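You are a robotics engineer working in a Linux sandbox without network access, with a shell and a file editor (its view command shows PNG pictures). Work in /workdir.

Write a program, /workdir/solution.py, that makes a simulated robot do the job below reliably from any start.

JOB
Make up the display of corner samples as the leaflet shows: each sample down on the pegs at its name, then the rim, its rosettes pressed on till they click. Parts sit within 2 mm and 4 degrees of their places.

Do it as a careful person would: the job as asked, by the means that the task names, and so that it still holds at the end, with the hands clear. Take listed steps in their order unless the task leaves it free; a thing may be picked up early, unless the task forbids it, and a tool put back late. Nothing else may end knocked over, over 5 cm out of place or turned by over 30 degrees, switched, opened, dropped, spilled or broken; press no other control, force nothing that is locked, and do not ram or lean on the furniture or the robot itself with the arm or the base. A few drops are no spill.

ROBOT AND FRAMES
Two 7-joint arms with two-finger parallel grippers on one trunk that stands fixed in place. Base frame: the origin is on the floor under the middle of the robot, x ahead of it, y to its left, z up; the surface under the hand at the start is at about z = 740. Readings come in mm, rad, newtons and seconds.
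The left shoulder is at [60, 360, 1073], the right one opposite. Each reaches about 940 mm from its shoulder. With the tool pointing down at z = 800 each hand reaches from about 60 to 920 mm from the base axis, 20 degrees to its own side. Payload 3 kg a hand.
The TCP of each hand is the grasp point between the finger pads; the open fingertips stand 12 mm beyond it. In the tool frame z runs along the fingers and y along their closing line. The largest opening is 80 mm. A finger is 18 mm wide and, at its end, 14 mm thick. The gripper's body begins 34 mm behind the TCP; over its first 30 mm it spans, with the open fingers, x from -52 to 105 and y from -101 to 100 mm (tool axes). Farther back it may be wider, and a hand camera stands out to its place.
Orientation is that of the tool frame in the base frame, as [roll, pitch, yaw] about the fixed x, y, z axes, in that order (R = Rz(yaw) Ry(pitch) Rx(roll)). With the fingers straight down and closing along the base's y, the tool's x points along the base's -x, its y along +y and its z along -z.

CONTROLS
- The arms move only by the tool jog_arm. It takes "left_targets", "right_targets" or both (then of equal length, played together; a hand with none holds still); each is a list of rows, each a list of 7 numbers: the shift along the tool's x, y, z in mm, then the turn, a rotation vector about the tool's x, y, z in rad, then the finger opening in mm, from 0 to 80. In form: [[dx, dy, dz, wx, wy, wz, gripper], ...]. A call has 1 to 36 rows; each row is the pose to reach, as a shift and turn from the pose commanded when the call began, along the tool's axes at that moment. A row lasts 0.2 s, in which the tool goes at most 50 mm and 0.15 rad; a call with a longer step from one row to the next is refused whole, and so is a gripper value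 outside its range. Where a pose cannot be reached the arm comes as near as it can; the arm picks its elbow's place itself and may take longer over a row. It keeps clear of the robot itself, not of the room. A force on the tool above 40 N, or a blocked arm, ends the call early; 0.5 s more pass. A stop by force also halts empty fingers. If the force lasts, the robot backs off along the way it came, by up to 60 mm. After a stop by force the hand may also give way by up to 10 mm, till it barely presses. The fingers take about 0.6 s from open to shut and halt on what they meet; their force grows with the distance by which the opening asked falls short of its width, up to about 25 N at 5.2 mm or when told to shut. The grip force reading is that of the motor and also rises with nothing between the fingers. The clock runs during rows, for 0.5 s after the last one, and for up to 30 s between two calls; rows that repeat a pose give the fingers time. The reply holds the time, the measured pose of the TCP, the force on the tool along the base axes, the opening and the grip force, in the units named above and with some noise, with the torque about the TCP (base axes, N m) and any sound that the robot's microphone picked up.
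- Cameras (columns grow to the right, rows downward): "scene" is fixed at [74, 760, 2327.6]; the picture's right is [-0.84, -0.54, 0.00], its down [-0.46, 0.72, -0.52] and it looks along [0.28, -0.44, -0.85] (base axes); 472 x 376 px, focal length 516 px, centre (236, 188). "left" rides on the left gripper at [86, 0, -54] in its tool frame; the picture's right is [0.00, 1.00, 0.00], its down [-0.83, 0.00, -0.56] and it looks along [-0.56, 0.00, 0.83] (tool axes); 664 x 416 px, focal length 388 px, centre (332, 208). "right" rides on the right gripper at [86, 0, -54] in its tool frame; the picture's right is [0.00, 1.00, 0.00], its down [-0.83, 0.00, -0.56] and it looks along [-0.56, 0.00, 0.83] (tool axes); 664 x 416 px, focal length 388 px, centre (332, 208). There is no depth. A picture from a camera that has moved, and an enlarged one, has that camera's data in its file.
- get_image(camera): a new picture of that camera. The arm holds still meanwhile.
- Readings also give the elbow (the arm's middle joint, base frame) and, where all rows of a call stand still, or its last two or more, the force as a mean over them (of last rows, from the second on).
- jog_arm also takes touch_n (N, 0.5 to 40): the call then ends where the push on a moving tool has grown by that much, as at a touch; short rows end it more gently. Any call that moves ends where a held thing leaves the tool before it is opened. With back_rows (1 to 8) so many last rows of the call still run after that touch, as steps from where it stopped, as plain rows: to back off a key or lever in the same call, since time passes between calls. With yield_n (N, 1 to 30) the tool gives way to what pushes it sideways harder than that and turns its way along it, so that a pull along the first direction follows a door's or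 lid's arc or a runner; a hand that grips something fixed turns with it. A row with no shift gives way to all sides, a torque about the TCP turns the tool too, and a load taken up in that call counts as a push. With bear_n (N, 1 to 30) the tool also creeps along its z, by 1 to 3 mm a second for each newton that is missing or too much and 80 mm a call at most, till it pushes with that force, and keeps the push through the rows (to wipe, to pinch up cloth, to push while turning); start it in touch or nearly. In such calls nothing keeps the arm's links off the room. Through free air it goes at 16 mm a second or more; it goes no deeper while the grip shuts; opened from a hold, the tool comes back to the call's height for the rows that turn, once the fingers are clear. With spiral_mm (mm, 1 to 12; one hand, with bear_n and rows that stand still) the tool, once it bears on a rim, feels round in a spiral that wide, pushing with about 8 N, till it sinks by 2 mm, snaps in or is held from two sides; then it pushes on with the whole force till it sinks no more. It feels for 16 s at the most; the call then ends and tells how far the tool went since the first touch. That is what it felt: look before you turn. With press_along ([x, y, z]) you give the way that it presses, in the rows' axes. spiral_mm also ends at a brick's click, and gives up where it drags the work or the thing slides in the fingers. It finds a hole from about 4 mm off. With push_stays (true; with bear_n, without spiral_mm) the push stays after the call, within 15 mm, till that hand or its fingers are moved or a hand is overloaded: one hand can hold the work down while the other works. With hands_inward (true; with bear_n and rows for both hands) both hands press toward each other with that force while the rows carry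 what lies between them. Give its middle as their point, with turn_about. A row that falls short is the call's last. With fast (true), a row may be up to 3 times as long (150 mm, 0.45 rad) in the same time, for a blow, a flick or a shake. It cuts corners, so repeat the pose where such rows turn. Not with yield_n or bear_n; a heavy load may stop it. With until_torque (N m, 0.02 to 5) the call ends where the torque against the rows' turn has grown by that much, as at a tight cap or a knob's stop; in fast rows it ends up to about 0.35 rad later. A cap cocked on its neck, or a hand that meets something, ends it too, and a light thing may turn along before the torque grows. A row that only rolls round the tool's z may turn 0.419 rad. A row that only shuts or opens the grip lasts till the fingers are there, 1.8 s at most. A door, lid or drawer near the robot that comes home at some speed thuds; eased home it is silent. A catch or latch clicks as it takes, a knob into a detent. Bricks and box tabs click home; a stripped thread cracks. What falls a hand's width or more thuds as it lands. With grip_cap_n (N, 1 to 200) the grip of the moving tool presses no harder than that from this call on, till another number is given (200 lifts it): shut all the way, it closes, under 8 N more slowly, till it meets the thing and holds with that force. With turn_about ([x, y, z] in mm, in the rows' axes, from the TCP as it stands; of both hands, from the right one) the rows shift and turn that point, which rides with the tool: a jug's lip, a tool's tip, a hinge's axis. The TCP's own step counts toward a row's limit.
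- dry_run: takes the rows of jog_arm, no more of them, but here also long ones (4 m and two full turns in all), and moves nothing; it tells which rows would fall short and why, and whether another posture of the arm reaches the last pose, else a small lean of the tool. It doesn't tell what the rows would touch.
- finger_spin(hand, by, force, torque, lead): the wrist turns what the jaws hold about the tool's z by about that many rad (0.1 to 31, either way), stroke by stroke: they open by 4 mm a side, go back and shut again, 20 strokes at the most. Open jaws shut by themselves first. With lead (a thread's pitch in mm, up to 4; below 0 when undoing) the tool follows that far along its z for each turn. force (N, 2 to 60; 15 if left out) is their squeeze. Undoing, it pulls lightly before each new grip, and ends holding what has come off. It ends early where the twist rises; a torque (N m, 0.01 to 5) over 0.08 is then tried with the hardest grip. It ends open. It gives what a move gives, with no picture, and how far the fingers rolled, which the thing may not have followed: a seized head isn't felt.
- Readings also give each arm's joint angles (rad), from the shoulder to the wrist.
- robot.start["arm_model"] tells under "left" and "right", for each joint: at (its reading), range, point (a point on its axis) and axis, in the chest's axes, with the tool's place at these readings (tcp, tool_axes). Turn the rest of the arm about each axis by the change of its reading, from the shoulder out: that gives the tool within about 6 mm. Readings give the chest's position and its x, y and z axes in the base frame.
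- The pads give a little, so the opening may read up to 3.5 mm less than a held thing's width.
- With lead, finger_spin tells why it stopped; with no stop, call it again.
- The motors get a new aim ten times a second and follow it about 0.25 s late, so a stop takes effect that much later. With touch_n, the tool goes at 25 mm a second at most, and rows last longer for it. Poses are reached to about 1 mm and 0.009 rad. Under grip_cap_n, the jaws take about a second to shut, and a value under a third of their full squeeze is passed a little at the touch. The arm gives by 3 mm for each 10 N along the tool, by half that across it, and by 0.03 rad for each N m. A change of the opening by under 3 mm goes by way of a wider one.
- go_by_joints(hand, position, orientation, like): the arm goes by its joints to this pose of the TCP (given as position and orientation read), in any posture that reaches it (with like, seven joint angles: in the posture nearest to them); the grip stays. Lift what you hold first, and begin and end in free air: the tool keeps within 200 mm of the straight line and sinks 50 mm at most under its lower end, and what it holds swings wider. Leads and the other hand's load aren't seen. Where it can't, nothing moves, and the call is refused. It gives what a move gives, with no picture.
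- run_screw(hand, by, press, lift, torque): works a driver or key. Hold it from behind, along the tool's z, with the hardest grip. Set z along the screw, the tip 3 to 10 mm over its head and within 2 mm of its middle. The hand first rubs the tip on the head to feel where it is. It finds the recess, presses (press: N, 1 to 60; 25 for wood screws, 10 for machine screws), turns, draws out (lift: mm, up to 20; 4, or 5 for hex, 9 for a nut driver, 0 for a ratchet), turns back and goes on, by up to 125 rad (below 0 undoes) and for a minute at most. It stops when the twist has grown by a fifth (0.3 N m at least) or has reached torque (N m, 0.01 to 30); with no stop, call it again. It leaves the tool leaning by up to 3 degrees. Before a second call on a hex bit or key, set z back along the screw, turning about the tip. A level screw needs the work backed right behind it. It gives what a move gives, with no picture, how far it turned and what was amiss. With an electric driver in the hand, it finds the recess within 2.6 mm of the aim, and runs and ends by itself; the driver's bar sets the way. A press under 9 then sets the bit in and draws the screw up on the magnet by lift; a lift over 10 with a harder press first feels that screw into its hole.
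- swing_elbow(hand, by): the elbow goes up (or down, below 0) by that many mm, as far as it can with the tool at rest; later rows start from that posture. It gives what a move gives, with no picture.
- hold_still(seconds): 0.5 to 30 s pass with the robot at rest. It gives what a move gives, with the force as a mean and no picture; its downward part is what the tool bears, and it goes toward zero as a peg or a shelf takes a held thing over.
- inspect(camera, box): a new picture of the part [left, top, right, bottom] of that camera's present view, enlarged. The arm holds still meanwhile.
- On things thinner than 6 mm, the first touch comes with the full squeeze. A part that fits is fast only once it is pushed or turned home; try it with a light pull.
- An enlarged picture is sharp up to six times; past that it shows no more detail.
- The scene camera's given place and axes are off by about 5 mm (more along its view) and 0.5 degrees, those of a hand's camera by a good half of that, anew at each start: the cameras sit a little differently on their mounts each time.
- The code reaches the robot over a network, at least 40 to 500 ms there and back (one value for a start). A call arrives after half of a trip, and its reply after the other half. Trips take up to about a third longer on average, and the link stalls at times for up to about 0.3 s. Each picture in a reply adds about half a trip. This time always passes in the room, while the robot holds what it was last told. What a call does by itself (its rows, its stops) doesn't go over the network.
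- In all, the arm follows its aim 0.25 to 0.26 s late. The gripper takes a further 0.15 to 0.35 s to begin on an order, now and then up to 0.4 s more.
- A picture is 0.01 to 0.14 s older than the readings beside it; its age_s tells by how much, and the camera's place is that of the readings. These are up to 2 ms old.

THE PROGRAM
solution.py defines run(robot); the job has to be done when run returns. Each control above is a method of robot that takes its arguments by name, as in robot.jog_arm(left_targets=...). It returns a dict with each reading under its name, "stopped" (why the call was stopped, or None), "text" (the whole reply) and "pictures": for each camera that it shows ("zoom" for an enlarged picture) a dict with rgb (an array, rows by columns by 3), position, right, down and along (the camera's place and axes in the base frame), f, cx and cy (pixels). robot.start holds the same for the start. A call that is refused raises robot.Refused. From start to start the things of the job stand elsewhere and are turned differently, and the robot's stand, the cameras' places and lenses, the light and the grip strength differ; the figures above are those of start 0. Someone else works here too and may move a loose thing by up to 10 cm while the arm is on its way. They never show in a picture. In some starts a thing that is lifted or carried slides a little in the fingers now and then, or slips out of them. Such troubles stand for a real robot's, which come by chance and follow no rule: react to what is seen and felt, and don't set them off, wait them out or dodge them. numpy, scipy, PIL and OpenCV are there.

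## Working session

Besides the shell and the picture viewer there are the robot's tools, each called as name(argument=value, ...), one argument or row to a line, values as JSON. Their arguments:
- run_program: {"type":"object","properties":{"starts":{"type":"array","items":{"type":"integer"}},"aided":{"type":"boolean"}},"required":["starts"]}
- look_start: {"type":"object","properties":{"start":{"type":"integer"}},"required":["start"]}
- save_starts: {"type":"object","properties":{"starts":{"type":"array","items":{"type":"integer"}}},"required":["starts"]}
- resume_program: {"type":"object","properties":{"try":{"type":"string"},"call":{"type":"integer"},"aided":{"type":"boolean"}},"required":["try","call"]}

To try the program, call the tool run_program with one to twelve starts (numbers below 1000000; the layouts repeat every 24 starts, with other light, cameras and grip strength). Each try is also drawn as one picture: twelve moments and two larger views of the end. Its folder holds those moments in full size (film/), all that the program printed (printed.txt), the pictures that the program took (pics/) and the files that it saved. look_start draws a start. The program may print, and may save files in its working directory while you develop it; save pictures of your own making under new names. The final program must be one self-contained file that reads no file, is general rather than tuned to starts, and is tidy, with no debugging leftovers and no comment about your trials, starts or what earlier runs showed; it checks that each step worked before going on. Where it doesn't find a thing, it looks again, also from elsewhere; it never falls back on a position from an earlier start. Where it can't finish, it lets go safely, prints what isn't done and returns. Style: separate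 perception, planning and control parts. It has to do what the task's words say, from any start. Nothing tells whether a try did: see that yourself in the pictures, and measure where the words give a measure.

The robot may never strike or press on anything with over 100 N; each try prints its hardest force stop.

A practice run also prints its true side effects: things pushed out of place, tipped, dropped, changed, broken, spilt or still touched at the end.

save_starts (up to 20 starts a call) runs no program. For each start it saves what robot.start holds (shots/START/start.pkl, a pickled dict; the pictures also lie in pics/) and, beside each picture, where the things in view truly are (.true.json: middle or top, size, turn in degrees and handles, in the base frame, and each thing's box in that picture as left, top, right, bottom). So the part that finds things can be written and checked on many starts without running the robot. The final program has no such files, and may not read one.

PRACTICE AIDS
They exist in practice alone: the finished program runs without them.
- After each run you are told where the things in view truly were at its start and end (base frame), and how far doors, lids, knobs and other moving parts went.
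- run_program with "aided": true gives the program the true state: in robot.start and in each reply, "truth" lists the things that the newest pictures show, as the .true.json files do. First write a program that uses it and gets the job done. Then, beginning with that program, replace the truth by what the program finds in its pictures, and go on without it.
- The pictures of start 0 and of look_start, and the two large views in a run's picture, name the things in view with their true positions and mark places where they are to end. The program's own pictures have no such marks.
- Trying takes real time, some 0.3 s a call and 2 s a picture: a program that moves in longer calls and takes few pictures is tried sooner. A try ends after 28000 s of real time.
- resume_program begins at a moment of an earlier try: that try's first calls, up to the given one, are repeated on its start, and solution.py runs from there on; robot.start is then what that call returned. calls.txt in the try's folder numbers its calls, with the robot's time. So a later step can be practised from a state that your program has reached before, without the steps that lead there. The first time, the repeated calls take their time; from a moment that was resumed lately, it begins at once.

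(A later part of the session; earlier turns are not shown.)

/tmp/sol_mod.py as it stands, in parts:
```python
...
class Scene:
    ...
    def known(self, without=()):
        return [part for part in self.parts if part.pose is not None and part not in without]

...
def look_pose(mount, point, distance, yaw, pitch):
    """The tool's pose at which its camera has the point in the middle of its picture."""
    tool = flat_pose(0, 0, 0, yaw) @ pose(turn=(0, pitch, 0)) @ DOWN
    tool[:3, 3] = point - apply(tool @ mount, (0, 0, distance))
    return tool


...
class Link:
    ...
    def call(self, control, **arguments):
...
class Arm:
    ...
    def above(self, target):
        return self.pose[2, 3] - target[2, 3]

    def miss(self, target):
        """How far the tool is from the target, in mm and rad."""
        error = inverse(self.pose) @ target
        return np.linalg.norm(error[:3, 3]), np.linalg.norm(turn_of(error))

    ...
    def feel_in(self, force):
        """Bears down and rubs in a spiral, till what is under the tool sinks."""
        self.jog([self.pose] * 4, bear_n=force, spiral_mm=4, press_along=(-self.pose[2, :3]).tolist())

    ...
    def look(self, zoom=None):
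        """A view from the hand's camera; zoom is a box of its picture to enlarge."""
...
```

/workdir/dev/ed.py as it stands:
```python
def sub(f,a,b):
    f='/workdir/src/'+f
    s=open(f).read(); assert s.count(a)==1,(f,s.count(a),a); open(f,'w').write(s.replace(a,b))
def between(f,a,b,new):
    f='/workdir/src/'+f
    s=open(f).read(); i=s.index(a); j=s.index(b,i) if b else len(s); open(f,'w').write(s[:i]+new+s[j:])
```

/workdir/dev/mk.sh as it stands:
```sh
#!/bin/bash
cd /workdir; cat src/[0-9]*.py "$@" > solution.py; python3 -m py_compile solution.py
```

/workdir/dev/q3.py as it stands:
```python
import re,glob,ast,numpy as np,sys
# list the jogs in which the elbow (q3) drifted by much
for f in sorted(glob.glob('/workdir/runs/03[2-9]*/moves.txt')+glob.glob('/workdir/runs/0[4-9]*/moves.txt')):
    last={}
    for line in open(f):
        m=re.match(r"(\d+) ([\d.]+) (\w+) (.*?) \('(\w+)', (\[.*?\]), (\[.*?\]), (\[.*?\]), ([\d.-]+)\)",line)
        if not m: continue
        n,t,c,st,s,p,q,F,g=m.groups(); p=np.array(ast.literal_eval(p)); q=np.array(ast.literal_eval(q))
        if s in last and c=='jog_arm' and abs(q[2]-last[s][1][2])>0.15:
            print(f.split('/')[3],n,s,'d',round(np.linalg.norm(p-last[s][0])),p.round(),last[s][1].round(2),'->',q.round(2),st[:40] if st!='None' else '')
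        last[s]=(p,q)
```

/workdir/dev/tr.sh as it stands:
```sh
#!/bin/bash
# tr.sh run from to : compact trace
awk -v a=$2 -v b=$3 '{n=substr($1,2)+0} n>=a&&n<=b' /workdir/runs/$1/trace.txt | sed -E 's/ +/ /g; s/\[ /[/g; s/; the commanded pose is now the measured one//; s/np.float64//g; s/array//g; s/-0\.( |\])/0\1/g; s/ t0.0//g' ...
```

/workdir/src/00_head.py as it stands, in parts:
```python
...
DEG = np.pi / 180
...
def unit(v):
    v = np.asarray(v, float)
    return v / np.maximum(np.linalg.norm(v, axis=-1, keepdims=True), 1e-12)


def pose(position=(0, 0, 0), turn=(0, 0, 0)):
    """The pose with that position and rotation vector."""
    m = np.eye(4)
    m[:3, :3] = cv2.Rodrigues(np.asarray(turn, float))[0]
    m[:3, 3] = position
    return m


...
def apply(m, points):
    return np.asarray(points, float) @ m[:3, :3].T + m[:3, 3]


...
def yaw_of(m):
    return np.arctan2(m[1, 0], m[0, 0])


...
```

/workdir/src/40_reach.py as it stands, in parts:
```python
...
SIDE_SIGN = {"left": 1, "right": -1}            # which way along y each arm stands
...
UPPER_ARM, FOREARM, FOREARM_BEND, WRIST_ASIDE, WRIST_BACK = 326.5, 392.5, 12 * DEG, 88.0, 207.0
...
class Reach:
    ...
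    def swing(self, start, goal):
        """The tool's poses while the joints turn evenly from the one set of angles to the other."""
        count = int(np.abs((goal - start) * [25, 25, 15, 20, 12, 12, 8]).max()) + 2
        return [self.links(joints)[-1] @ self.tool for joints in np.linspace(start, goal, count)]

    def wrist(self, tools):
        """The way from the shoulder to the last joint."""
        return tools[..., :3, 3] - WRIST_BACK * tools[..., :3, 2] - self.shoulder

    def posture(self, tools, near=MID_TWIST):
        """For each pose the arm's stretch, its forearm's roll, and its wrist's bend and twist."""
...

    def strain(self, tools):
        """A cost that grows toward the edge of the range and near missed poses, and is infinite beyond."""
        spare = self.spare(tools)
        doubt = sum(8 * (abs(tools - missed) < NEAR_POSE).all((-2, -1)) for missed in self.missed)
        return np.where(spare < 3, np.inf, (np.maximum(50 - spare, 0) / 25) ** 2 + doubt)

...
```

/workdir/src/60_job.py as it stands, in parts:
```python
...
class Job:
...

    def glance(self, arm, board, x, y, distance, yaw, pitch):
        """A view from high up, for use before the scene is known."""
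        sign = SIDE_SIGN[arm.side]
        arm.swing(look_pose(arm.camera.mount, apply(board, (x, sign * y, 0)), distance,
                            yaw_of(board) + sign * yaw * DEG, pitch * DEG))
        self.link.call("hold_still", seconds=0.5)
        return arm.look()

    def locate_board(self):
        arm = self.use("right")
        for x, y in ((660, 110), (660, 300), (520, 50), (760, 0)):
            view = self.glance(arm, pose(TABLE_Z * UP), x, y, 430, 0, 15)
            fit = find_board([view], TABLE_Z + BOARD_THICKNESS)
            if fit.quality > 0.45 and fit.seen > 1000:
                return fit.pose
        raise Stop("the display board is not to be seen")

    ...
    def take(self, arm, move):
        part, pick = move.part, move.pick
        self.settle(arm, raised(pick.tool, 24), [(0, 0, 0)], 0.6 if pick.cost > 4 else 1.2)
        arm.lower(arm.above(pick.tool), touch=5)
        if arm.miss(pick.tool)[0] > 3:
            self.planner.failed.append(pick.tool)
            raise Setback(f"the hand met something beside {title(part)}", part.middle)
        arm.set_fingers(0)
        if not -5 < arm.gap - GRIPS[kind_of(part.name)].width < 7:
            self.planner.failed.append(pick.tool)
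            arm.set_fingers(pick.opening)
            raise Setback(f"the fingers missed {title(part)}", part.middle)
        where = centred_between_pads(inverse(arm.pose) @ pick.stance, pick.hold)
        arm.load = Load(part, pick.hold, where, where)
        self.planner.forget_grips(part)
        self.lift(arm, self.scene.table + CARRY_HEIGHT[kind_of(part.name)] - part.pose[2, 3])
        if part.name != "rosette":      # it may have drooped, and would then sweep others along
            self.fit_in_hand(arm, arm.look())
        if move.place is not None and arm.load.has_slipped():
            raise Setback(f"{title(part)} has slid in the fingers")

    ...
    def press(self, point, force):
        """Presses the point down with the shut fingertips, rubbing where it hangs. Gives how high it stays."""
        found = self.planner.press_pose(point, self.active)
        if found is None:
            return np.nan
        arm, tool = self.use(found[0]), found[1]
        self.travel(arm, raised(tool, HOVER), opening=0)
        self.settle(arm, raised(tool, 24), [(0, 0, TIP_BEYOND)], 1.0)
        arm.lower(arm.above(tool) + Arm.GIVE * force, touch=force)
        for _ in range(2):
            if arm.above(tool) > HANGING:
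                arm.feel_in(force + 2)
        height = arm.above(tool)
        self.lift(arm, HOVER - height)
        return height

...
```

View /workdir/view/m.png

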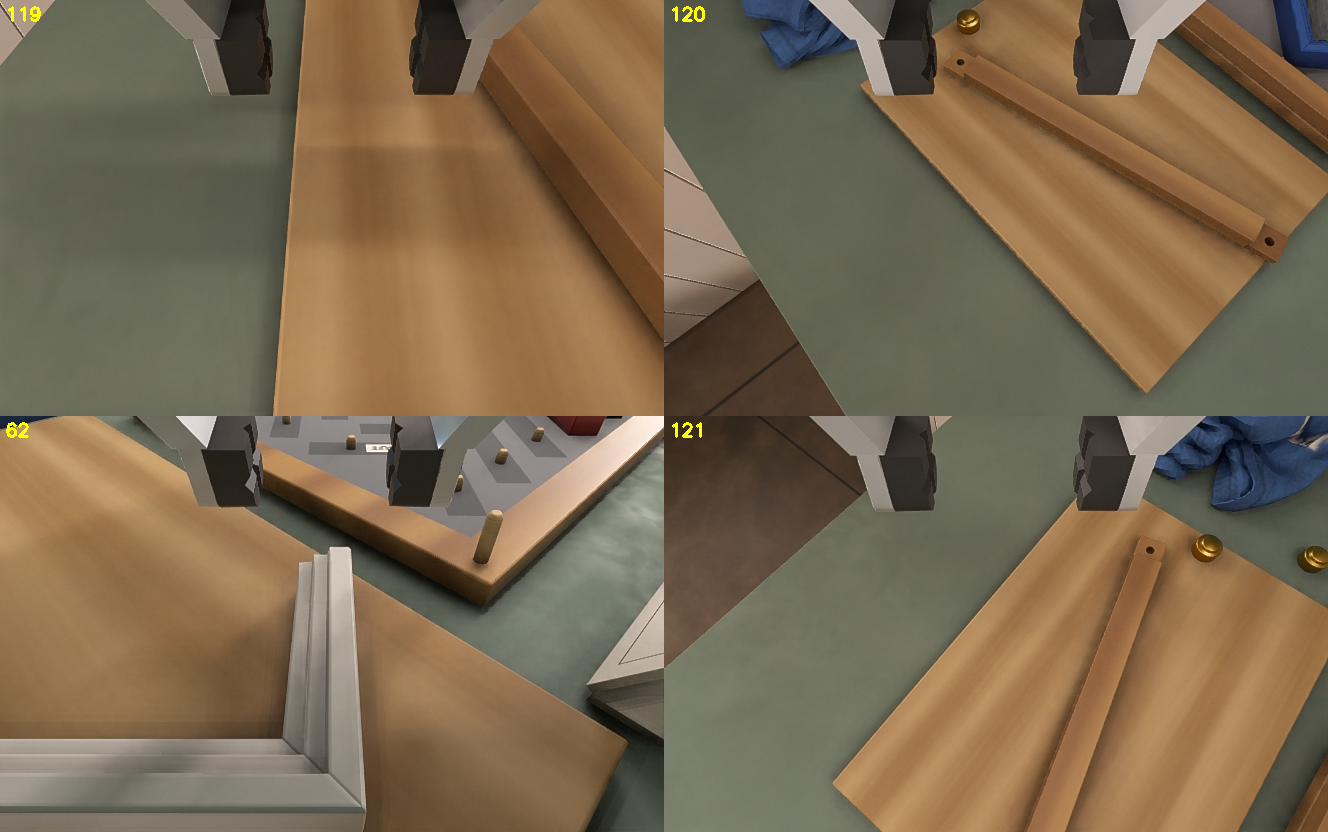

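```bash
cd /workdir; cat > /tmp/e9.py <<'EOF'
from ed import *
sub('60_job.py','if arm.miss(pick.tool)[0] > 3:','if arm.above(pick.tool) > 3 or arm.miss(pick.tool)[0] > 5:')
EOF
dev/py /tmp/e9.py; dev/mk.sh dev/dbg.py
```

```text
(no output)
```

run_program(
  starts=[73,46,32,26,28,29,30,31],
)

```text
start 73: the program ran to its end; ended at 1139 s after 666 calls; force stops 0; side effects: none; picture: runs/040_start73/film.png
truly, at the start (base frame, mm): gold corner sample middle [569.0, 235.0, 761.0], turned 135.0 degrees; black corner sample middle [679.0, -346.0, 760.0], turned 135.0 degrees; red corner sample middle [706.0, 234.0, 761.0], turned 135.0 degrees; white corner sample middle [770.0, -346.0, 761.0], turned 135.0 degrees; green corner sample middle [543.0, -346.0, 760.0], turned 135.0 degrees; brown corner sample middle [660.0, 235.0, 761.0], turned 135.0 degrees; blue corner sample middle [634.0, -346.0, 761.0], turned 135.0 degrees; silver corner sample middle [524.0, 235.0, 761.0], turned 135.0 degrees; orange corner sample middle [588.0, -346.0, 760.0], turned 135.0 degrees; purple corner sample middle [751.0, 234.0, 761.0], turned 135.0 degrees; beige corner sample middle [725.0, -346.0, 760.0], turned 135.0 degrees; pink corner sample middle [615.0, 235.0, 761.0], turned 135.0 degrees; short rim rail middle [662.0, 330.0, 758.0], turned 0.0 degrees; long rim rail middle [680.0, -441.0, 758.0], turned 0.0 degrees; short rim rail middle [609.0, 427.0, 755.0], turned -156.0 degrees; long rim rail middle [680.0, -489.0, 758.0], turned 0.0 degrees
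truly, at the end (base frame, mm): gold corner sample middle [720.0, 23.0, 764.0], turned -135.0 degrees; black corner sample middle [720.0, -23.0, 763.0], turned -135.0 degrees; red corner sample middle [719.0, -68.0, 764.0], turned -135.0 degrees; white corner sample middle [719.0, -114.0, 764.0], turned -135.0 degrees; green corner sample middle [720.0, -159.0, 763.0], turned -135.0 degrees; brown corner sample middle [719.0, -205.0, 764.0], turned -135.0 degrees; blue corner sample middle [588.0, 22.0, 764.0], turned -135.0 degrees; silver corner sample middle [589.0, -23.0, 764.0], turned -135.0 degrees; orange corner sample middle [589.0, -68.0, 763.0], turned -135.0 degrees; purple corner sample middle [589.0, -114.0, 764.0], turned -135.0 degrees; beige corner sample middle [588.0, -160.0, 763.0], turned -135.0 degrees; pink corner sample middle [589.0, -205.0, 764.0], turned -135.0 degrees; short rim rail middle [654.0, 105.0, 761.0], turned 0.0 degrees; long rim rail middle [795.0, -66.0, 761.0], turned 90.0 degrees; short rim rail middle [654.0, -237.0, 761.0], turned 0.0 degrees; long rim rail middle [513.0, -66.0, 761.0], turned 90.0 degrees
The display is made up.

start 46: the program ran to its end; ended at 1267 s after 659 calls; force stops 1, the hardest at 40 N; side effects: none; picture: runs/040_start46/film.png
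truly, at the start (base frame, mm): gold corner sample middle [572.0, 316.0, 761.0], turned 139.0 degrees; black corner sample middle [677.0, -263.0, 760.0], turned 134.0 degrees; red corner sample middle [708.0, 325.0, 761.0], turned 139.0 degrees; white corner sample middle [768.0, -265.0, 761.0], turned 134.0 degrees; green corner sample middle [540.0, -260.0, 760.0], turned 134.0 degrees; brown corner sample middle [662.0, 322.0, 761.0], turned 139.0 degrees; blue corner sample middle [631.0, -262.0, 761.0], turned 134.0 degrees; silver corner sample middle [526.0, 313.0, 761.0], turned 139.0 degrees; orange corner sample middle [586.0, -261.0, 760.0], turned 134.0 degrees; purple corner sample middle [753.0, 328.0, 761.0], turned 139.0 degrees; beige corner sample middle [722.0, -264.0, 760.0], turned 134.0 degrees; pink corner sample middle [617.0, 319.0, 761.0], turned 139.0 degrees; short rim rail middle [657.0, 417.0, 758.0], turned 4.0 degrees; long rim rail middle [527.0, -366.0, 758.0], turned 177.0 degrees; short rim rail middle [653.0, 525.0, 747.0], turned 1.0 degrees; long rim rail middle [569.0, -446.0, 747.0], turned 0.0 degrees
truly, at the end (base frame, mm): gold corner sample middle [721.0, 124.0, 764.0], turned -135.0 degrees; black corner sample middle [721.0, 78.0, 763.0], turned -135.0 degrees; red corner sample middle [721.0, 33.0, 764.0], turned -135.0 degrees; white corner sample middle [721.0, -12.0, 764.0], turned -135.0 degrees; green corner sample middle [720.0, -58.0, 763.0], turned -135.0 degrees; brown corner sample middle [720.0, -104.0, 764.0], turned -135.0 degrees; blue corner sample middle [590.0, 124.0, 764.0], turned -135.0 degrees; silver corner sample middle [590.0, 78.0, 764.0], turned -135.0 degrees; orange corner sample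 middle [590.0, 33.0, 763.0], turned -135.0 degrees; purple corner sample middle [589.0, -13.0, 764.0], turned -135.0 degrees; beige corner sample middle [589.0, -58.0, 763.0], turned -135.0 degrees; pink corner sample middle [590.0, -103.0, 764.0], turned -135.0 degrees; short rim rail middle [655.0, -136.0, 761.0], turned 0.0 degrees; long rim rail middle [514.0, 35.0, 761.0], turned 90.0 degrees; short rim rail middle [655.0, 206.0, 761.0], turned 0.0 degrees; long rim rail middle [796.0, 35.0, 761.0], turned 90.0 degrees
Setback: the black sample slipped out of the fingers.
The display is made up.

start 32: the program ran to its end; ended at 1220 s after 698 calls; force stops 0; side effects: none; picture: runs/040_start32/film.png
truly, at the start (base frame, mm): gold corner sample middle [570.0, 268.0, 761.0], turned 131.0 degrees; black corner sample middle [679.0, -346.0, 760.0], turned 135.0 degrees; red corner sample middle [706.0, 258.0, 761.0], turned 131.0 degrees; white corner sample middle [770.0, -346.0, 761.0], turned 135.0 degrees; green corner sample middle [542.0, -346.0, 760.0], turned 135.0 degrees; brown corner sample middle [661.0, 261.0, 761.0], turned 131.0 degrees; blue corner sample middle [633.0, -346.0, 761.0], turned 135.0 degrees; silver corner sample middle [525.0, 271.0, 761.0], turned 131.0 degrees; orange corner sample middle [588.0, -346.0, 760.0], turned 135.0 degrees; purple corner sample middle [752.0, 254.0, 761.0], turned 131.0 degrees; beige corner sample middle [724.0, -346.0, 760.0], turned 135.0 degrees; pink corner sample middle [616.0, 265.0, 761.0], turned 131.0 degrees; short rim rail middle [669.0, 356.0, 758.0], turned -4.0 degrees; long rim rail middle [680.0, -441.0, 758.0], turned 0.0 degrees; short rim rail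 middle [652.0, 453.0, 754.0], turned -22.0 degrees; long rim rail middle [742.0, -538.0, 747.0], turned -178.0 degrees
truly, at the end (base frame, mm): gold corner sample middle [718.0, 23.0, 764.0], turned -135.0 degrees; black corner sample middle [718.0, -23.0, 763.0], turned -135.0 degrees; red corner sample middle [718.0, -68.0, 764.0], turned -135.0 degrees; white corner sample middle [718.0, -114.0, 764.0], turned -135.0 degrees; green corner sample middle [718.0, -159.0, 763.0], turned -135.0 degrees; brown corner sample middle [718.0, -205.0, 764.0], turned -135.0 degrees; blue corner sample middle [587.0, 23.0, 764.0], turned -135.0 degrees; silver corner sample middle [588.0, -23.0, 764.0], turned -135.0 degrees; orange corner sample middle [587.0, -68.0, 763.0], turned -135.0 degrees; purple corner sample middle [587.0, -113.0, 764.0], turned -135.0 degrees; beige corner sample middle [588.0, -159.0, 763.0], turned -135.0 degrees; pink corner sample middle [587.0, -205.0, 764.0], turned -135.0 degrees; short rim rail middle [653.0, -237.0, 761.0], turned 180.0 degrees; long rim rail middle [512.0, -66.0, 761.0], turned 90.0 degrees; short rim rail middle [653.0, 105.0, 761.0], turned 0.0 degrees; long rim rail middle [794.0, -66.0, 761.0], turned -90.0 degrees
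The display is made up.

start 26: the program ran to its end; ended at 1165 s after 655 calls; force stops 2, the hardest at 40 N; side effects: none; picture: runs/040_start26/film.png
truly, at the start (base frame, mm): gold corner sample middle [565.0, 336.0, 761.0], turned 133.0 degrees; black corner sample middle [690.0, -252.0, 760.0], turned 135.0 degrees; red corner sample middle [702.0, 330.0, 761.0], turned 133.0 degrees; white corner sample middle [781.0, -252.0, 761.0], turned 135.0 degrees; green corner sample middle [553.0, -252.0, 760.0], turned 135.0 degrees; brown corner sample middle [656.0, 332.0, 761.0], turned 133.0 degrees; blue corner sample middle [644.0, -252.0, 761.0], turned 135.0 degrees; silver corner sample middle [520.0, 338.0, 761.0], turned 133.0 degrees; orange corner sample middle [599.0, -252.0, 760.0], turned 135.0 degrees; purple corner sample middle [747.0, 328.0, 761.0], turned 133.0 degrees; beige corner sample middle [735.0, -252.0, 760.0], turned 135.0 degrees; pink corner sample middle [611.0, 334.0, 761.0], turned 133.0 degrees; short rim rail middle [662.0, 427.0, 758.0], turned -2.0 degrees; long rim rail middle [691.0, -347.0, 758.0], turned 0.0 degrees; short rim rail middle [680.0, 518.0, 747.0], turned -177.0 degrees; long rim rail middle [734.0, -477.0, 747.0], turned 21.0 degrees
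truly, at the end (base frame, mm): gold corner sample middle [722.0, 123.0, 764.0], turned -135.0 degrees; black corner sample middle [722.0, 78.0, 763.0], turned -135.0 degrees; red corner sample middle [722.0, 32.0, 764.0], turned -135.0 degrees; white corner sample middle [721.0, -13.0, 764.0], turned -135.0 degrees; green corner sample middle [722.0, -59.0, 763.0], turned -135.0 degrees; brown corner sample middle [722.0, -104.0, 764.0], turned -135.0 degrees; blue corner sample middle [591.0, 123.0, 764.0], turned -135.0 degrees; silver corner sample middle [590.0, 77.0, 764.0], turned -135.0 degrees; orange corner sample middle [591.0, 32.0, 763.0], turned -135.0 degrees; purple corner sample middle [591.0, -14.0, 764.0], turned -135.0 degrees; beige corner sample middle [591.0, -59.0, 763.0], turned -135.0 degrees; pink corner sample middle [591.0, -105.0, 764.0], turned -136.0 degrees; short rim rail middle [656.0, 205.0, 761.0], turned 0.0 degrees; long rim rail middle [515.0, 34.0, 761.0], turned 90.0 degrees; short rim rail middle [657.0, -137.0, 761.0], turned 0.0 degrees; long rim rail middle [797.0, 35.0, 761.0], turned -90.0 degrees
The display is made up.

start 28: the program ran to its end; ended at 1263 s after 724 calls; force stops 1, the hardest at 40 N; side effects: none; picture: runs/040_start28/film.png
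truly, at the start (base frame, mm): gold corner sample middle [573.0, 264.0, 761.0], turned 135.0 degrees; black corner sample middle [679.0, -296.0, 760.0], turned 135.0 degrees; red corner sample middle [709.0, 264.0, 761.0], turned 135.0 degrees; white corner sample middle [925.0, -291.0, 750.0], turned 3.0 degrees; green corner sample middle [543.0, -296.0, 760.0], turned 135.0 degrees; brown corner sample middle [664.0, 264.0, 761.0], turned 135.0 degrees; blue corner sample middle [634.0, -296.0, 761.0], turned 135.0 degrees; silver corner sample middle [527.0, 264.0, 761.0], turned 135.0 degrees; orange corner sample middle [588.0, -296.0, 760.0], turned 135.0 degrees; purple corner sample middle [755.0, 264.0, 761.0], turned 135.0 degrees; beige corner sample middle [725.0, -296.0, 760.0], turned 135.0 degrees; pink corner sample middle [618.0, 264.0, 761.0], turned 135.0 degrees; short rim rail middle [665.0, 359.0, 758.0], turned 0.0 degrees; long rim rail middle [680.0, -391.0, 758.0], turned 0.0 degrees; short rim rail middle [675.0, 468.0, 753.0], turned -14.0 degrees; long rim rail middle [758.0, -509.0, 747.0], turned 20.0 degrees
truly, at the end (base frame, mm): gold corner sample middle [716.0, 72.0, 764.0], turned -134.0 degrees; black corner sample middle [716.0, 27.0, 763.0], turned -134.0 degrees; red corner sample middle [717.0, -19.0, 764.0], turned -134.0 degrees; white corner sample middle [718.0, -65.0, 764.0], turned -134.0 degrees; green corner sample middle [719.0, -110.0, 763.0], turned -134.0 degrees; brown corner sample middle [720.0, -156.0, 764.0], turned -134.0 degrees; blue corner sample middle [585.0, 69.0, 764.0], turned -134.0 degrees; silver corner sample middle [586.0, 24.0, 764.0], turned -134.0 degrees; orange corner sample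 middle [587.0, -22.0, 763.0], turned -134.0 degrees; purple corner sample middle [587.0, -67.0, 764.0], turned -134.0 degrees; beige corner sample middle [588.0, -113.0, 763.0], turned -133.0 degrees; pink corner sample middle [589.0, -158.0, 764.0], turned -134.0 degrees; short rim rail middle [655.0, -189.0, 761.0], turned 1.0 degrees; long rim rail middle [511.0, -21.0, 761.0], turned 91.0 degrees; short rim rail middle [648.0, 153.0, 761.0], turned 1.0 degrees; long rim rail middle [793.0, -15.0, 761.0], turned -89.0 degrees
Setback: the green sample slipped out of the fingers.
Setback: the walnut sample slipped out of the fingers.
Setback: the blue sample slipped out of the fingers.
Setback: the blue sample has slid in the fingers.
The display is made up.

start 29: the program ran to its end; ended at 1420 s after 702 calls; force stops 0; side effects: none; picture: runs/040_start29/film.png
truly, at the start (base frame, mm): gold corner sample middle [577.0, 177.0, 761.0], turned 135.0 degrees; black corner sample middle [679.0, -396.0, 760.0], turned 135.0 degrees; red corner sample middle [713.0, 175.0, 761.0], turned 135.0 degrees; white corner sample middle [926.0, -408.0, 750.0], turned -36.0 degrees; green corner sample middle [542.0, -396.0, 760.0], turned 135.0 degrees; brown corner sample middle [668.0, 176.0, 761.0], turned 135.0 degrees; blue corner sample middle [633.0, -396.0, 761.0], turned 135.0 degrees; silver corner sample middle [531.0, 177.0, 761.0], turned 135.0 degrees; orange corner sample middle [588.0, -396.0, 760.0], turned 135.0 degrees; purple corner sample middle [759.0, 175.0, 761.0], turned 135.0 degrees; beige corner sample middle [724.0, -396.0, 760.0], turned 135.0 degrees; pink corner sample middle [622.0, 176.0, 761.0], turned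 135.0 degrees; short rim rail middle [670.0, 271.0, 758.0], turned 0.0 degrees; long rim rail middle [680.0, -491.0, 758.0], turned 0.0 degrees; short rim rail middle [689.0, 374.0, 754.0], turned -26.0 degrees; long rim rail middle [606.0, -562.0, 757.0], turned -11.0 degrees
truly, at the end (base frame, mm): gold corner sample middle [716.0, -28.0, 764.0], turned -135.0 degrees; black corner sample middle [716.0, -73.0, 763.0], turned -135.0 degrees; red corner sample middle [716.0, -119.0, 764.0], turned -135.0 degrees; white corner sample middle [717.0, -164.0, 764.0], turned -135.0 degrees; green corner sample middle [717.0, -209.0, 763.0], turned -135.0 degrees; brown corner sample middle [718.0, -255.0, 764.0], turned -135.0 degrees; blue corner sample middle [585.0, -29.0, 764.0], turned -134.0 degrees; silver corner sample middle [585.0, -74.0, 764.0], turned -135.0 degrees; orange corner sample middle [586.0, -120.0, 763.0], turned -134.0 degrees; purple corner sample middle [585.0, -165.0, 764.0], turned -135.0 degrees; beige corner sample middle [586.0, -211.0, 763.0], turned -135.0 degrees; pink corner sample middle [587.0, -256.0, 764.0], turned -135.0 degrees; short rim rail middle [653.0, -288.0, 761.0], turned -180.0 degrees; long rim rail middle [510.0, -118.0, 761.0], turned 90.0 degrees; short rim rail middle [650.0, 54.0, 761.0], turned 0.0 degrees; long rim rail middle [792.0, -116.0, 761.0], turned 90.0 degrees
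The display is made up.

start 30: the program ran to its end; ended at 1142 s after 658 calls; force stops 1, the hardest at 40 N; side effects: none; picture: runs/040_start30/film.png
truly, at the start (base frame, mm): gold corner sample middle [573.0, 214.0, 761.0], turned 135.0 degrees; black corner sample middle [676.0, -373.0, 760.0], turned 131.0 degrees; red corner sample middle [709.0, 214.0, 761.0], turned 135.0 degrees; white corner sample middle [767.0, -380.0, 761.0], turned 131.0 degrees; green corner sample middle [540.0, -363.0, 760.0], turned 131.0 degrees; brown corner sample middle [664.0, 214.0, 761.0], turned 135.0 degrees; blue corner sample middle [631.0, -370.0, 761.0], turned 131.0 degrees; silver corner sample middle [435.0, 195.0, 750.0], turned 111.0 degrees; orange corner sample middle [585.0, -366.0, 760.0], turned 131.0 degrees; purple corner sample middle [755.0, 214.0, 761.0], turned 135.0 degrees; beige corner sample middle [721.0, -377.0, 760.0], turned 131.0 degrees; pink corner sample middle [618.0, 214.0, 761.0], turned 135.0 degrees; short rim rail middle [679.0, 404.0, 747.0], turned -4.0 degrees; long rim rail middle [670.0, -468.0, 758.0], turned -4.0 degrees; short rim rail middle [644.0, 330.0, 758.0], turned -3.0 degrees; long rim rail middle [725.0, -564.0, 747.0], turned -4.0 degrees
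truly, at the end (base frame, mm): gold corner sample middle [721.0, 23.0, 764.0], turned -135.0 degrees; black corner sample middle [720.0, -22.0, 763.0], turned -135.0 degrees; red corner sample middle [720.0, -68.0, 764.0], turned -135.0 degrees; white corner sample middle [720.0, -114.0, 764.0], turned -135.0 degrees; green corner sample middle [720.0, -159.0, 763.0], turned -135.0 degrees; brown corner sample middle [720.0, -204.0, 764.0], turned -135.0 degrees; blue corner sample middle [589.0, 23.0, 764.0], turned -135.0 degrees; silver corner sample middle [590.0, -23.0, 764.0], turned -135.0 degrees; orange corner sample middle [590.0, -68.0, 763.0], turned -135.0 degrees; purple corner sample middle [589.0, -113.0, 764.0], turned -135.0 degrees; beige corner sample middle [589.0, -159.0, 763.0], turned -135.0 degrees; pink corner sample middle [590.0, -204.0, 764.0], turned -135.0 degrees; short rim rail middle [655.0, -237.0, 761.0], turned 180.0 degrees; long rim rail middle [514.0, -66.0, 761.0], turned 90.0 degrees; short rim rail middle [655.0, 105.0, 761.0], turned 0.0 degrees; long rim rail middle [796.0, -66.0, 761.0], turned 90.0 degrees
The display is made up.

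start 31: the program ran to its end; ended at 58 s after 49 calls; force stops 0; side effects: none; picture: runs/040_start31/film.png
truly, at the start (base frame, mm): gold corner sample middle [579.0, 126.0, 761.0], turned 137.0 degrees; black corner sample middle [681.0, -462.0, 760.0], turned 139.0 degrees; red corner sample middle [716.0, 131.0, 761.0], turned 137.0 degrees; white corner sample middle [771.0, -456.0, 761.0], turned 139.0 degrees; green corner sample middle [544.0, -471.0, 760.0], turned 139.0 degrees; brown corner sample middle [670.0, 129.0, 761.0], turned 137.0 degrees; blue corner sample middle [635.0, -465.0, 761.0], turned 139.0 degrees; silver corner sample middle [534.0, 124.0, 761.0], turned 137.0 degrees; orange corner sample middle [590.0, -468.0, 760.0], turned 139.0 degrees; purple corner sample middle [761.0, 132.0, 761.0], turned 137.0 degrees; beige corner sample middle [726.0, -459.0, 760.0], turned 139.0 degrees; pink corner sample middle [625.0, 128.0, 761.0], turned 137.0 degrees; short rim rail middle [677.0, 340.0, 747.0], turned 173.0 degrees; long rim rail middle [688.0, -557.0, 758.0], turned 4.0 degrees; short rim rail middle [666.0, 272.0, 758.0], turned 2.0 degrees; long rim rail middle [593.0, -646.0, 755.0], turned 17.0 degrees
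truly, at the end (base frame, mm): gold corner sample middle [579.0, 126.0, 761.0], turned 137.0 degrees; black corner sample middle [681.0, -462.0, 760.0], turned 139.0 degrees; red corner sample middle [716.0, 131.0, 761.0], turned 137.0 degrees; white corner sample middle [771.0, -456.0, 761.0], turned 139.0 degrees; green corner sample middle [544.0, -471.0, 760.0], turned 139.0 degrees; brown corner sample middle [670.0, 129.0, 761.0], turned 137.0 degrees; blue corner sample middle [635.0, -465.0, 761.0], turned 139.0 degrees; silver corner sample middle [534.0, 124.0, 761.0], turned 137.0 degrees; orange corner sample middle [590.0, -468.0, 760.0], turned 139.0 degrees; purple corner sample middle [761.0, 132.0, 761.0], turned 137.0 degrees; beige corner sample middle [726.0, -459.0, 760.0], turned 139.0 degrees; pink corner sample middle [625.0, 128.0, 761.0], turned 137.0 degrees; short rim rail middle [677.0, 340.0, 747.0], turned 173.0 degrees; long rim rail middle [688.0, -557.0, 758.0], turned 4.0 degrees; short rim rail middle [666.0, 272.0, 758.0], turned 2.0 degrees; long rim rail middle [593.0, -646.0, 755.0], turned 17.0 degrees
Stopped: go_by_joints was refused: it found no way there; nothing moved.
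Not done: all of it.
```

```bash
cd /workdir; cut -c1-330 runs/040_start31/trace.txt; tail -8 runs/040_start31/moves.txt | cut -c1-200; for r in 46 26 28 30; do echo == $r; dev/tr.sh 040_start$r 0 2000 230 | grep -B2 -A1 "limit at" | grep -v "^--" | cut -c1-180; done; grep -c refused runs/040*/trace.txt; python3 dev/q3.py | grep "^040" | cut -c1-200
```

```text
[39]    !! refused go_by_joints go_by_joints was refused: it found no way there; nothing moved {'hand': 'left', 'position': [638.8773675254432, -129.35839359766473, 918.6195791324956], 'orientation': [-3.1415926535897927, -0.38397243543875237, 1.5670220634079501], 'like': [0.780339627994405, 1.2029964998919995, -0.00617144320404
[49]    !! refused go_by_joints go_by_joints was refused: it found no way there; nothing moved {'hand': 'left', 'position': [638.8773675254432, -129.35839359766473, 918.6195791324956], 'orientation': [-3.1415926535897927, -0.38397243543875237, 1.5670220634079501], 'like': [0.7803396279944045, 1.2029964998919924, -0.0061714432040
[49] END real 28 in calls 26 cpu 1
41 50.0 go_by_joints None ('left', [621.8, -143.6, 883.7], [0.738, 0.911, 0.007, 1.147, -0.065, 1.14, 1.082], [-0.6, -0.5, -0.1], 80.0) 
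42 51.1 go_by_joints None ('left', [623.8, -142.3, 888.6], [0.726, 0.925, 0.033, 1.107, -0.115, 1.189, 0.871], [-0.6, 0.0, -0.1], 80.0) 
43 52.2 go_by_joints None ('left', [626.3, -140.2, 893.2], [0.747, 0.958, 0.007, 1.028, -0.122, 1.267, 0.635], [0.4, 0.2, 0.6], 80.0) 
44 53.3 go_by_joints None ('left', [628.7, -138.5, 897.5], [0.738, 0.983, 0.03, 0.974, -0.171, 1.321, 0.414], [0.4, -0.2, 0.9], 80.0) 
45 54.4 go_by_joints None ('left', [630.0, -136.2, 900.9], [0.731, 1.016, 0.052, 0.902, -0.216, 1.391, 0.183], [0.0, 0.3, -0.2], 80.0) 
46 55.4 go_by_joints None ('left', [632.7, -134.9, 905.9], [0.757, 1.061, 0.012, 0.806, -0.204, 1.464, -0.063], [0.1, 0.2, 0.2], 80.0) 
47 56.5 go_by_joints None ('left', [634.9, -132.8, 909.5], [0.756, 1.122, 0.028, 0.684, -0.244, 1.552, -0.3], [1.0, 0.4, -0.4], 80.0) 
48 57.7 go_by_joints None ('left', [635.9, -130.1, 914.2], [0.775, 1.257, 0.002, 0.431, -0.248, 1.693, -0.567], [-0.5, -0.8, 0.1], 80.0) 
== 46
[462] board [0. -0.1] 0.3 0.62
[465] lowered 3.6 F [0. -0.6 -0.9] xy [0 -0.3] al (2, 0.63)
[472] !! 897.5 stopped in row 4 (left hand): the force on the tool passed its limit at 40 N (the readings are from after the stop) {'the left tool went since the first touch': [0.5
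[472] feel_in [1.4 4.2 -6. ] the force on the tool passed its limit at 40 N (the readings
[473] press [514.2 174.7 768.7] 0.3
== 26
[429] board [0.3 -0.3] -0.1 0.77
[433] lowered 19.3 F [-0.1 1.2 -0.5] xy [0.6 -0.7] al (3, 0.66)
[440] !! 777.9 stopped in row 4 (left hand): the force on the tool passed its limit at 40 N (the readings are from after the stop) {'the left tool went since the first touch': [-0.
[440] feel_in [-0.3 1.7 -2.9] the force on the tool passed its limit at 40 N (the readings
[441] press [546.4 -136.8 768.7] 0.7
[510] board [0. 0.] -0.0 0.69
[512] lowered 6.8 F [-0.2 -0.9 0.7] xy [0.1 0.5] al (1, 0.52)
[520] !! 920.6 stopped in row 4 (right hand): the force on the tool passed its limit at 40 N (the readings are from after the stop) {'the right tool went since the first touch': [-
[520] feel_in [-2.1 3.1 -6.7] the force on the tool passed its limit at 40 N (the reading
[521] press [797.5 -105.5 768.7] -0.0
== 28
[519] board [-0.1 0 ] -0.3 0.68
[525] lowered 19.0 F [0. 1. 0.] xy [0.8 -1.4] al (5, 1.06)
[533] !! 940.6 stopped in row 4 (right hand): the force on the tool passed its limit at 40 N (the readings are from after the stop) {'the right tool went since the first touch': [-
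[533] feel_in [-2.5 0.7 -3.5] the force on the tool passed its limit at 40 N (the reading
[534] press [544.2 -191. 768.4] 0.7
== 30
[425] board [0.4 -0.1] 0.7 0.76
[431] lowered 7.7 F [-1.2 0.5 -0.2] xy [0.4 -0.1] al (5, 0.93)
[438] !! 752.8 stopped in row 4 (right hand): the force on the tool passed its limit at 40 N (the readings are from after the stop) {'the right tool went since the first touch': [1
[438] feel_in [1.4 -0.2 -2.9] the force on the tool passed its limit at 40 N (the reading
[439] press [545.2 -236.4 768.4] 1.2
runs/040_start26/trace.txt:0
runs/040_start28/trace.txt:0
runs/040_start29/trace.txt:0
runs/040_start30/trace.txt:0
runs/040_start31/trace.txt:2
runs/040_start32/trace.txt:0
runs/040_start46/trace.txt:0
runs/040_start73/trace.txt:0
```

```bash
cd /workdir; cat > /tmp/e10.py <<'EOF'
from ed import *
sub('40_reach.py','''    def strain(self, tools):''','''    def drawn_in(self, tool):
        """That pose, brought nearer to the shoulder if it would stretch the arm too far."""
        excess = max(self.posture(tool)[0] - (UPPER_ARM + FOREARM - 15), 0)
        return pose(-excess * unit(self.wrist(tool))) @ tool

    def strain(self, tools):''')
between('60_job.py','    def glance(','    def locate_board(','''    def glance(self, arm, board, x, y, distance, yaw, pitch):
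        """A view from high up, or from as near there as the arm gets, for use before the scene is known."""
        sign = SIDE_SIGN[arm.side]
        tool = look_pose(arm.camera.mount, apply(board, (x, sign * y, 0)), distance,
                         yaw_of(board) + sign * yaw * DEG, pitch * DEG)
        with suppress(Setback):
            arm.swing(arm.reach.drawn_in(tool))
        self.link.call("hold_still", seconds=0.5)
        return arm.look()

''')
sub('60_job.py','arm.feel_in(force + 2)','arm.feel_in(force - 2)')
EOF
dev/py /tmp/e10.py; sed -n 1,106p src/00_head.py
```

```text
"""Makes up the display of corner samples: samples on their pegs, then the rim, then the rosettes.

The file has five parts: geometry, the kit's shapes, perception, planning and control.
Lengths are in mm and angles in rad. A pose is a 4 x 4 matrix.
"""
from dataclasses import dataclass, field
from functools import cache
from itertools import accumulate

import cv2
import numpy as np
from scipy.ndimage import binary_fill_holes, distance_transform_edt
from scipy.optimize import least_squares, linear_sum_assignment
from scipy.spatial import ConvexHull
from scipy.spatial.distance import cdist
from scipy.spatial.transform import Rotation

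# ======================================================================================
# Geometry
# ======================================================================================

DEG = np.pi / 180
UP = np.array([0.0, 0.0, 1.0])


def unit(v):
    v = np.asarray(v, float)
    return v / np.maximum(np.linalg.norm(v, axis=-1, keepdims=True), 1e-12)


def pose(position=(0, 0, 0), turn=(0, 0, 0)):
    """The pose with that position and rotation vector."""
    m = np.eye(4)
    m[:3, :3] = cv2.Rodrigues(np.asarray(turn, float))[0]
    m[:3, 3] = position
    return m


def flat_pose(x, y, z, yaw):
    return pose((x, y, z), (0, 0, yaw))


def raised(where, height):
    return pose(height * UP) @ where


def inverse(m):
    out = np.eye(4)
    out[:3, :3] = m[:3, :3].T
    out[:3, 3] = -m[:3, :3].T @ m[:3, 3]
    return out


def apply(m, points):
    return np.asarray(points, float) @ m[:3, :3].T + m[:3, 3]


def turn_of(m):
    return Rotation.from_matrix(m[:3, :3]).as_rotvec()


def yaw_of(m):
    return np.arctan2(m[1, 0], m[0, 0])


def tilt_of(m):
    return np.arccos(np.clip(m[2, 2], -1, 1))


def nearest_angle(angle, to):
    return to + (angle - to + np.pi) % (2 * np.pi) - np.pi


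def box(x, y, z):
    """The six numbers (middle, half sizes) of the box with these spans."""
    spans = np.sort(np.array([x, y, z], float))
    return np.r_[spans.mean(1), np.diff(spans)[:, 0] / 2]


CORNER_SIGNS = np.array([[i, j, k] for i in (-1, 1) for j in (-1, 1) for k in (-1, 1)], float)


def box_corners(b, margin=0.0):
    return b[:3] + CORNER_SIGNS * (b[3:] + margin)


def surface_points(boxes, spacing):
    points = []
    for b in boxes:
        axes = [np.linspace(-1, 1, int(2 * half / spacing) + 2) for half in b[3:]]
        cube = np.stack(np.meshgrid(*axes), -1).reshape(-1, 3)
        points.append(b[:3] + b[3:] * cube[np.abs(cube).max(1) == 1])
    return np.vstack(points)


def hull_planes(points):
    """Outward planes (n, d) of the convex hull: n . p + d < 0 inside."""
    planes = ConvexHull(points).equations
    return planes[np.unique(planes.round(4), axis=0, return_index=True)[1]]


def moved_planes(m, planes):
    normals = planes[:, :3] @ m[:3, :3].T
    return np.c_[normals, planes[:, 3] - normals @ m[:3, 3]]
```

```bash
cd /workdir && cat src/00_head.py && wc -l src/*.py && cat dev/mk.sh
```

```text
"""Makes up the display of corner samples: samples on their pegs, then the rim, then the rosettes.

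The file has five parts: geometry, the kit's shapes, perception, planning and control.
Lengths are in mm and angles in rad. A pose is a 4 x 4 matrix.
"""
from dataclasses import dataclass, field
from functools import cache
from itertools import accumulate

import cv2
import numpy as np
from scipy.ndimage import binary_fill_holes, distance_transform_edt
from scipy.optimize import least_squares, linear_sum_assignment
from scipy.spatial import ConvexHull
from scipy.spatial.distance import cdist
from scipy.spatial.transform import Rotation

# ======================================================================================
# Geometry
# ======================================================================================

DEG = np.pi / 180
UP = np.array([0.0, 0.0, 1.0])


def unit(v):
    v = np.asarray(v, float)
    return v / np.maximum(np.linalg.norm(v, axis=-1, keepdims=True), 1e-12)


def pose(position=(0, 0, 0), turn=(0, 0, 0)):
    """The pose with that position and rotation vector."""
    m = np.eye(4)
    m[:3, :3] = cv2.Rodrigues(np.asarray(turn, float))[0]
    m[:3, 3] = position
    return m


def flat_pose(x, y, z, yaw):
    return pose((x, y, z), (0, 0, yaw))


def raised(where, height):
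    return pose(height * UP) @ where


def inverse(m):
    out = np.eye(4)
    out[:3, :3] = m[:3, :3].T
    out[:3, 3] = -m[:3, :3].T @ m[:3, 3]
    return out


def apply(m, points):
    return np.asarray(points, float) @ m[:3, :3].T + m[:3, 3]


def turn_of(m):
    return Rotation.from_matrix(m[:3, :3]).as_rotvec()


def yaw_of(m):
    return np.arctan2(m[1, 0], m[0, 0])


def tilt_of(m):
    return np.arccos(np.clip(m[2, 2], -1, 1))


def nearest_angle(angle, to):
    return to + (angle - to + np.pi) % (2 * np.pi) - np.pi


def box(x, y, z):
    """The six numbers (middle, half sizes) of the box with these spans."""
    spans = np.sort(np.array([x, y, z], float))
    return np.r_[spans.mean(1), np.diff(spans)[:, 0] / 2]


CORNER_SIGNS = np.array([[i, j, k] for i in (-1, 1) for j in (-1, 1) for k in (-1, 1)], float)


def box_corners(b, margin=0.0):
    return b[:3] + CORNER_SIGNS * (b[3:] + margin)


def surface_points(boxes, spacing):
    points = []
    for b in boxes:
        axes = [np.linspace(-1, 1, int(2 * half / spacing) + 2) for half in b[3:]]
        cube = np.stack(np.meshgrid(*axes), -1).reshape(-1, 3)
        points.append(b[:3] + b[3:] * cube[np.abs(cube).max(1) == 1])
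    return np.vstack(points)


def hull_planes(points):
    """Outward planes (n, d) of the convex hull: n . p + d < 0 inside."""
    planes = ConvexHull(points).equations
    return planes[np.unique(planes.round(4), axis=0, return_index=True)[1]]


def moved_planes(m, planes):
    normals = planes[:, :3] @ m[:3, :3].T
    return np.c_[normals, planes[:, 3] - normals @ m[:3, 3]]


   106 src/00_head.py
   269 src/10_kit.py
   258 src/20_fit.py
   135 src/25_board.py
   220 src/30_find.py
   370 src/35_scene.py
   160 src/40_reach.py
   470 src/45_plan.py
   137 src/50_arm.py
   466 src/60_job.py
  2591 total
#!/bin/bash
cd /workdir; cat src/[0-9]*.py "$@" > solution.py; python3 -m py_compile solution.py
```

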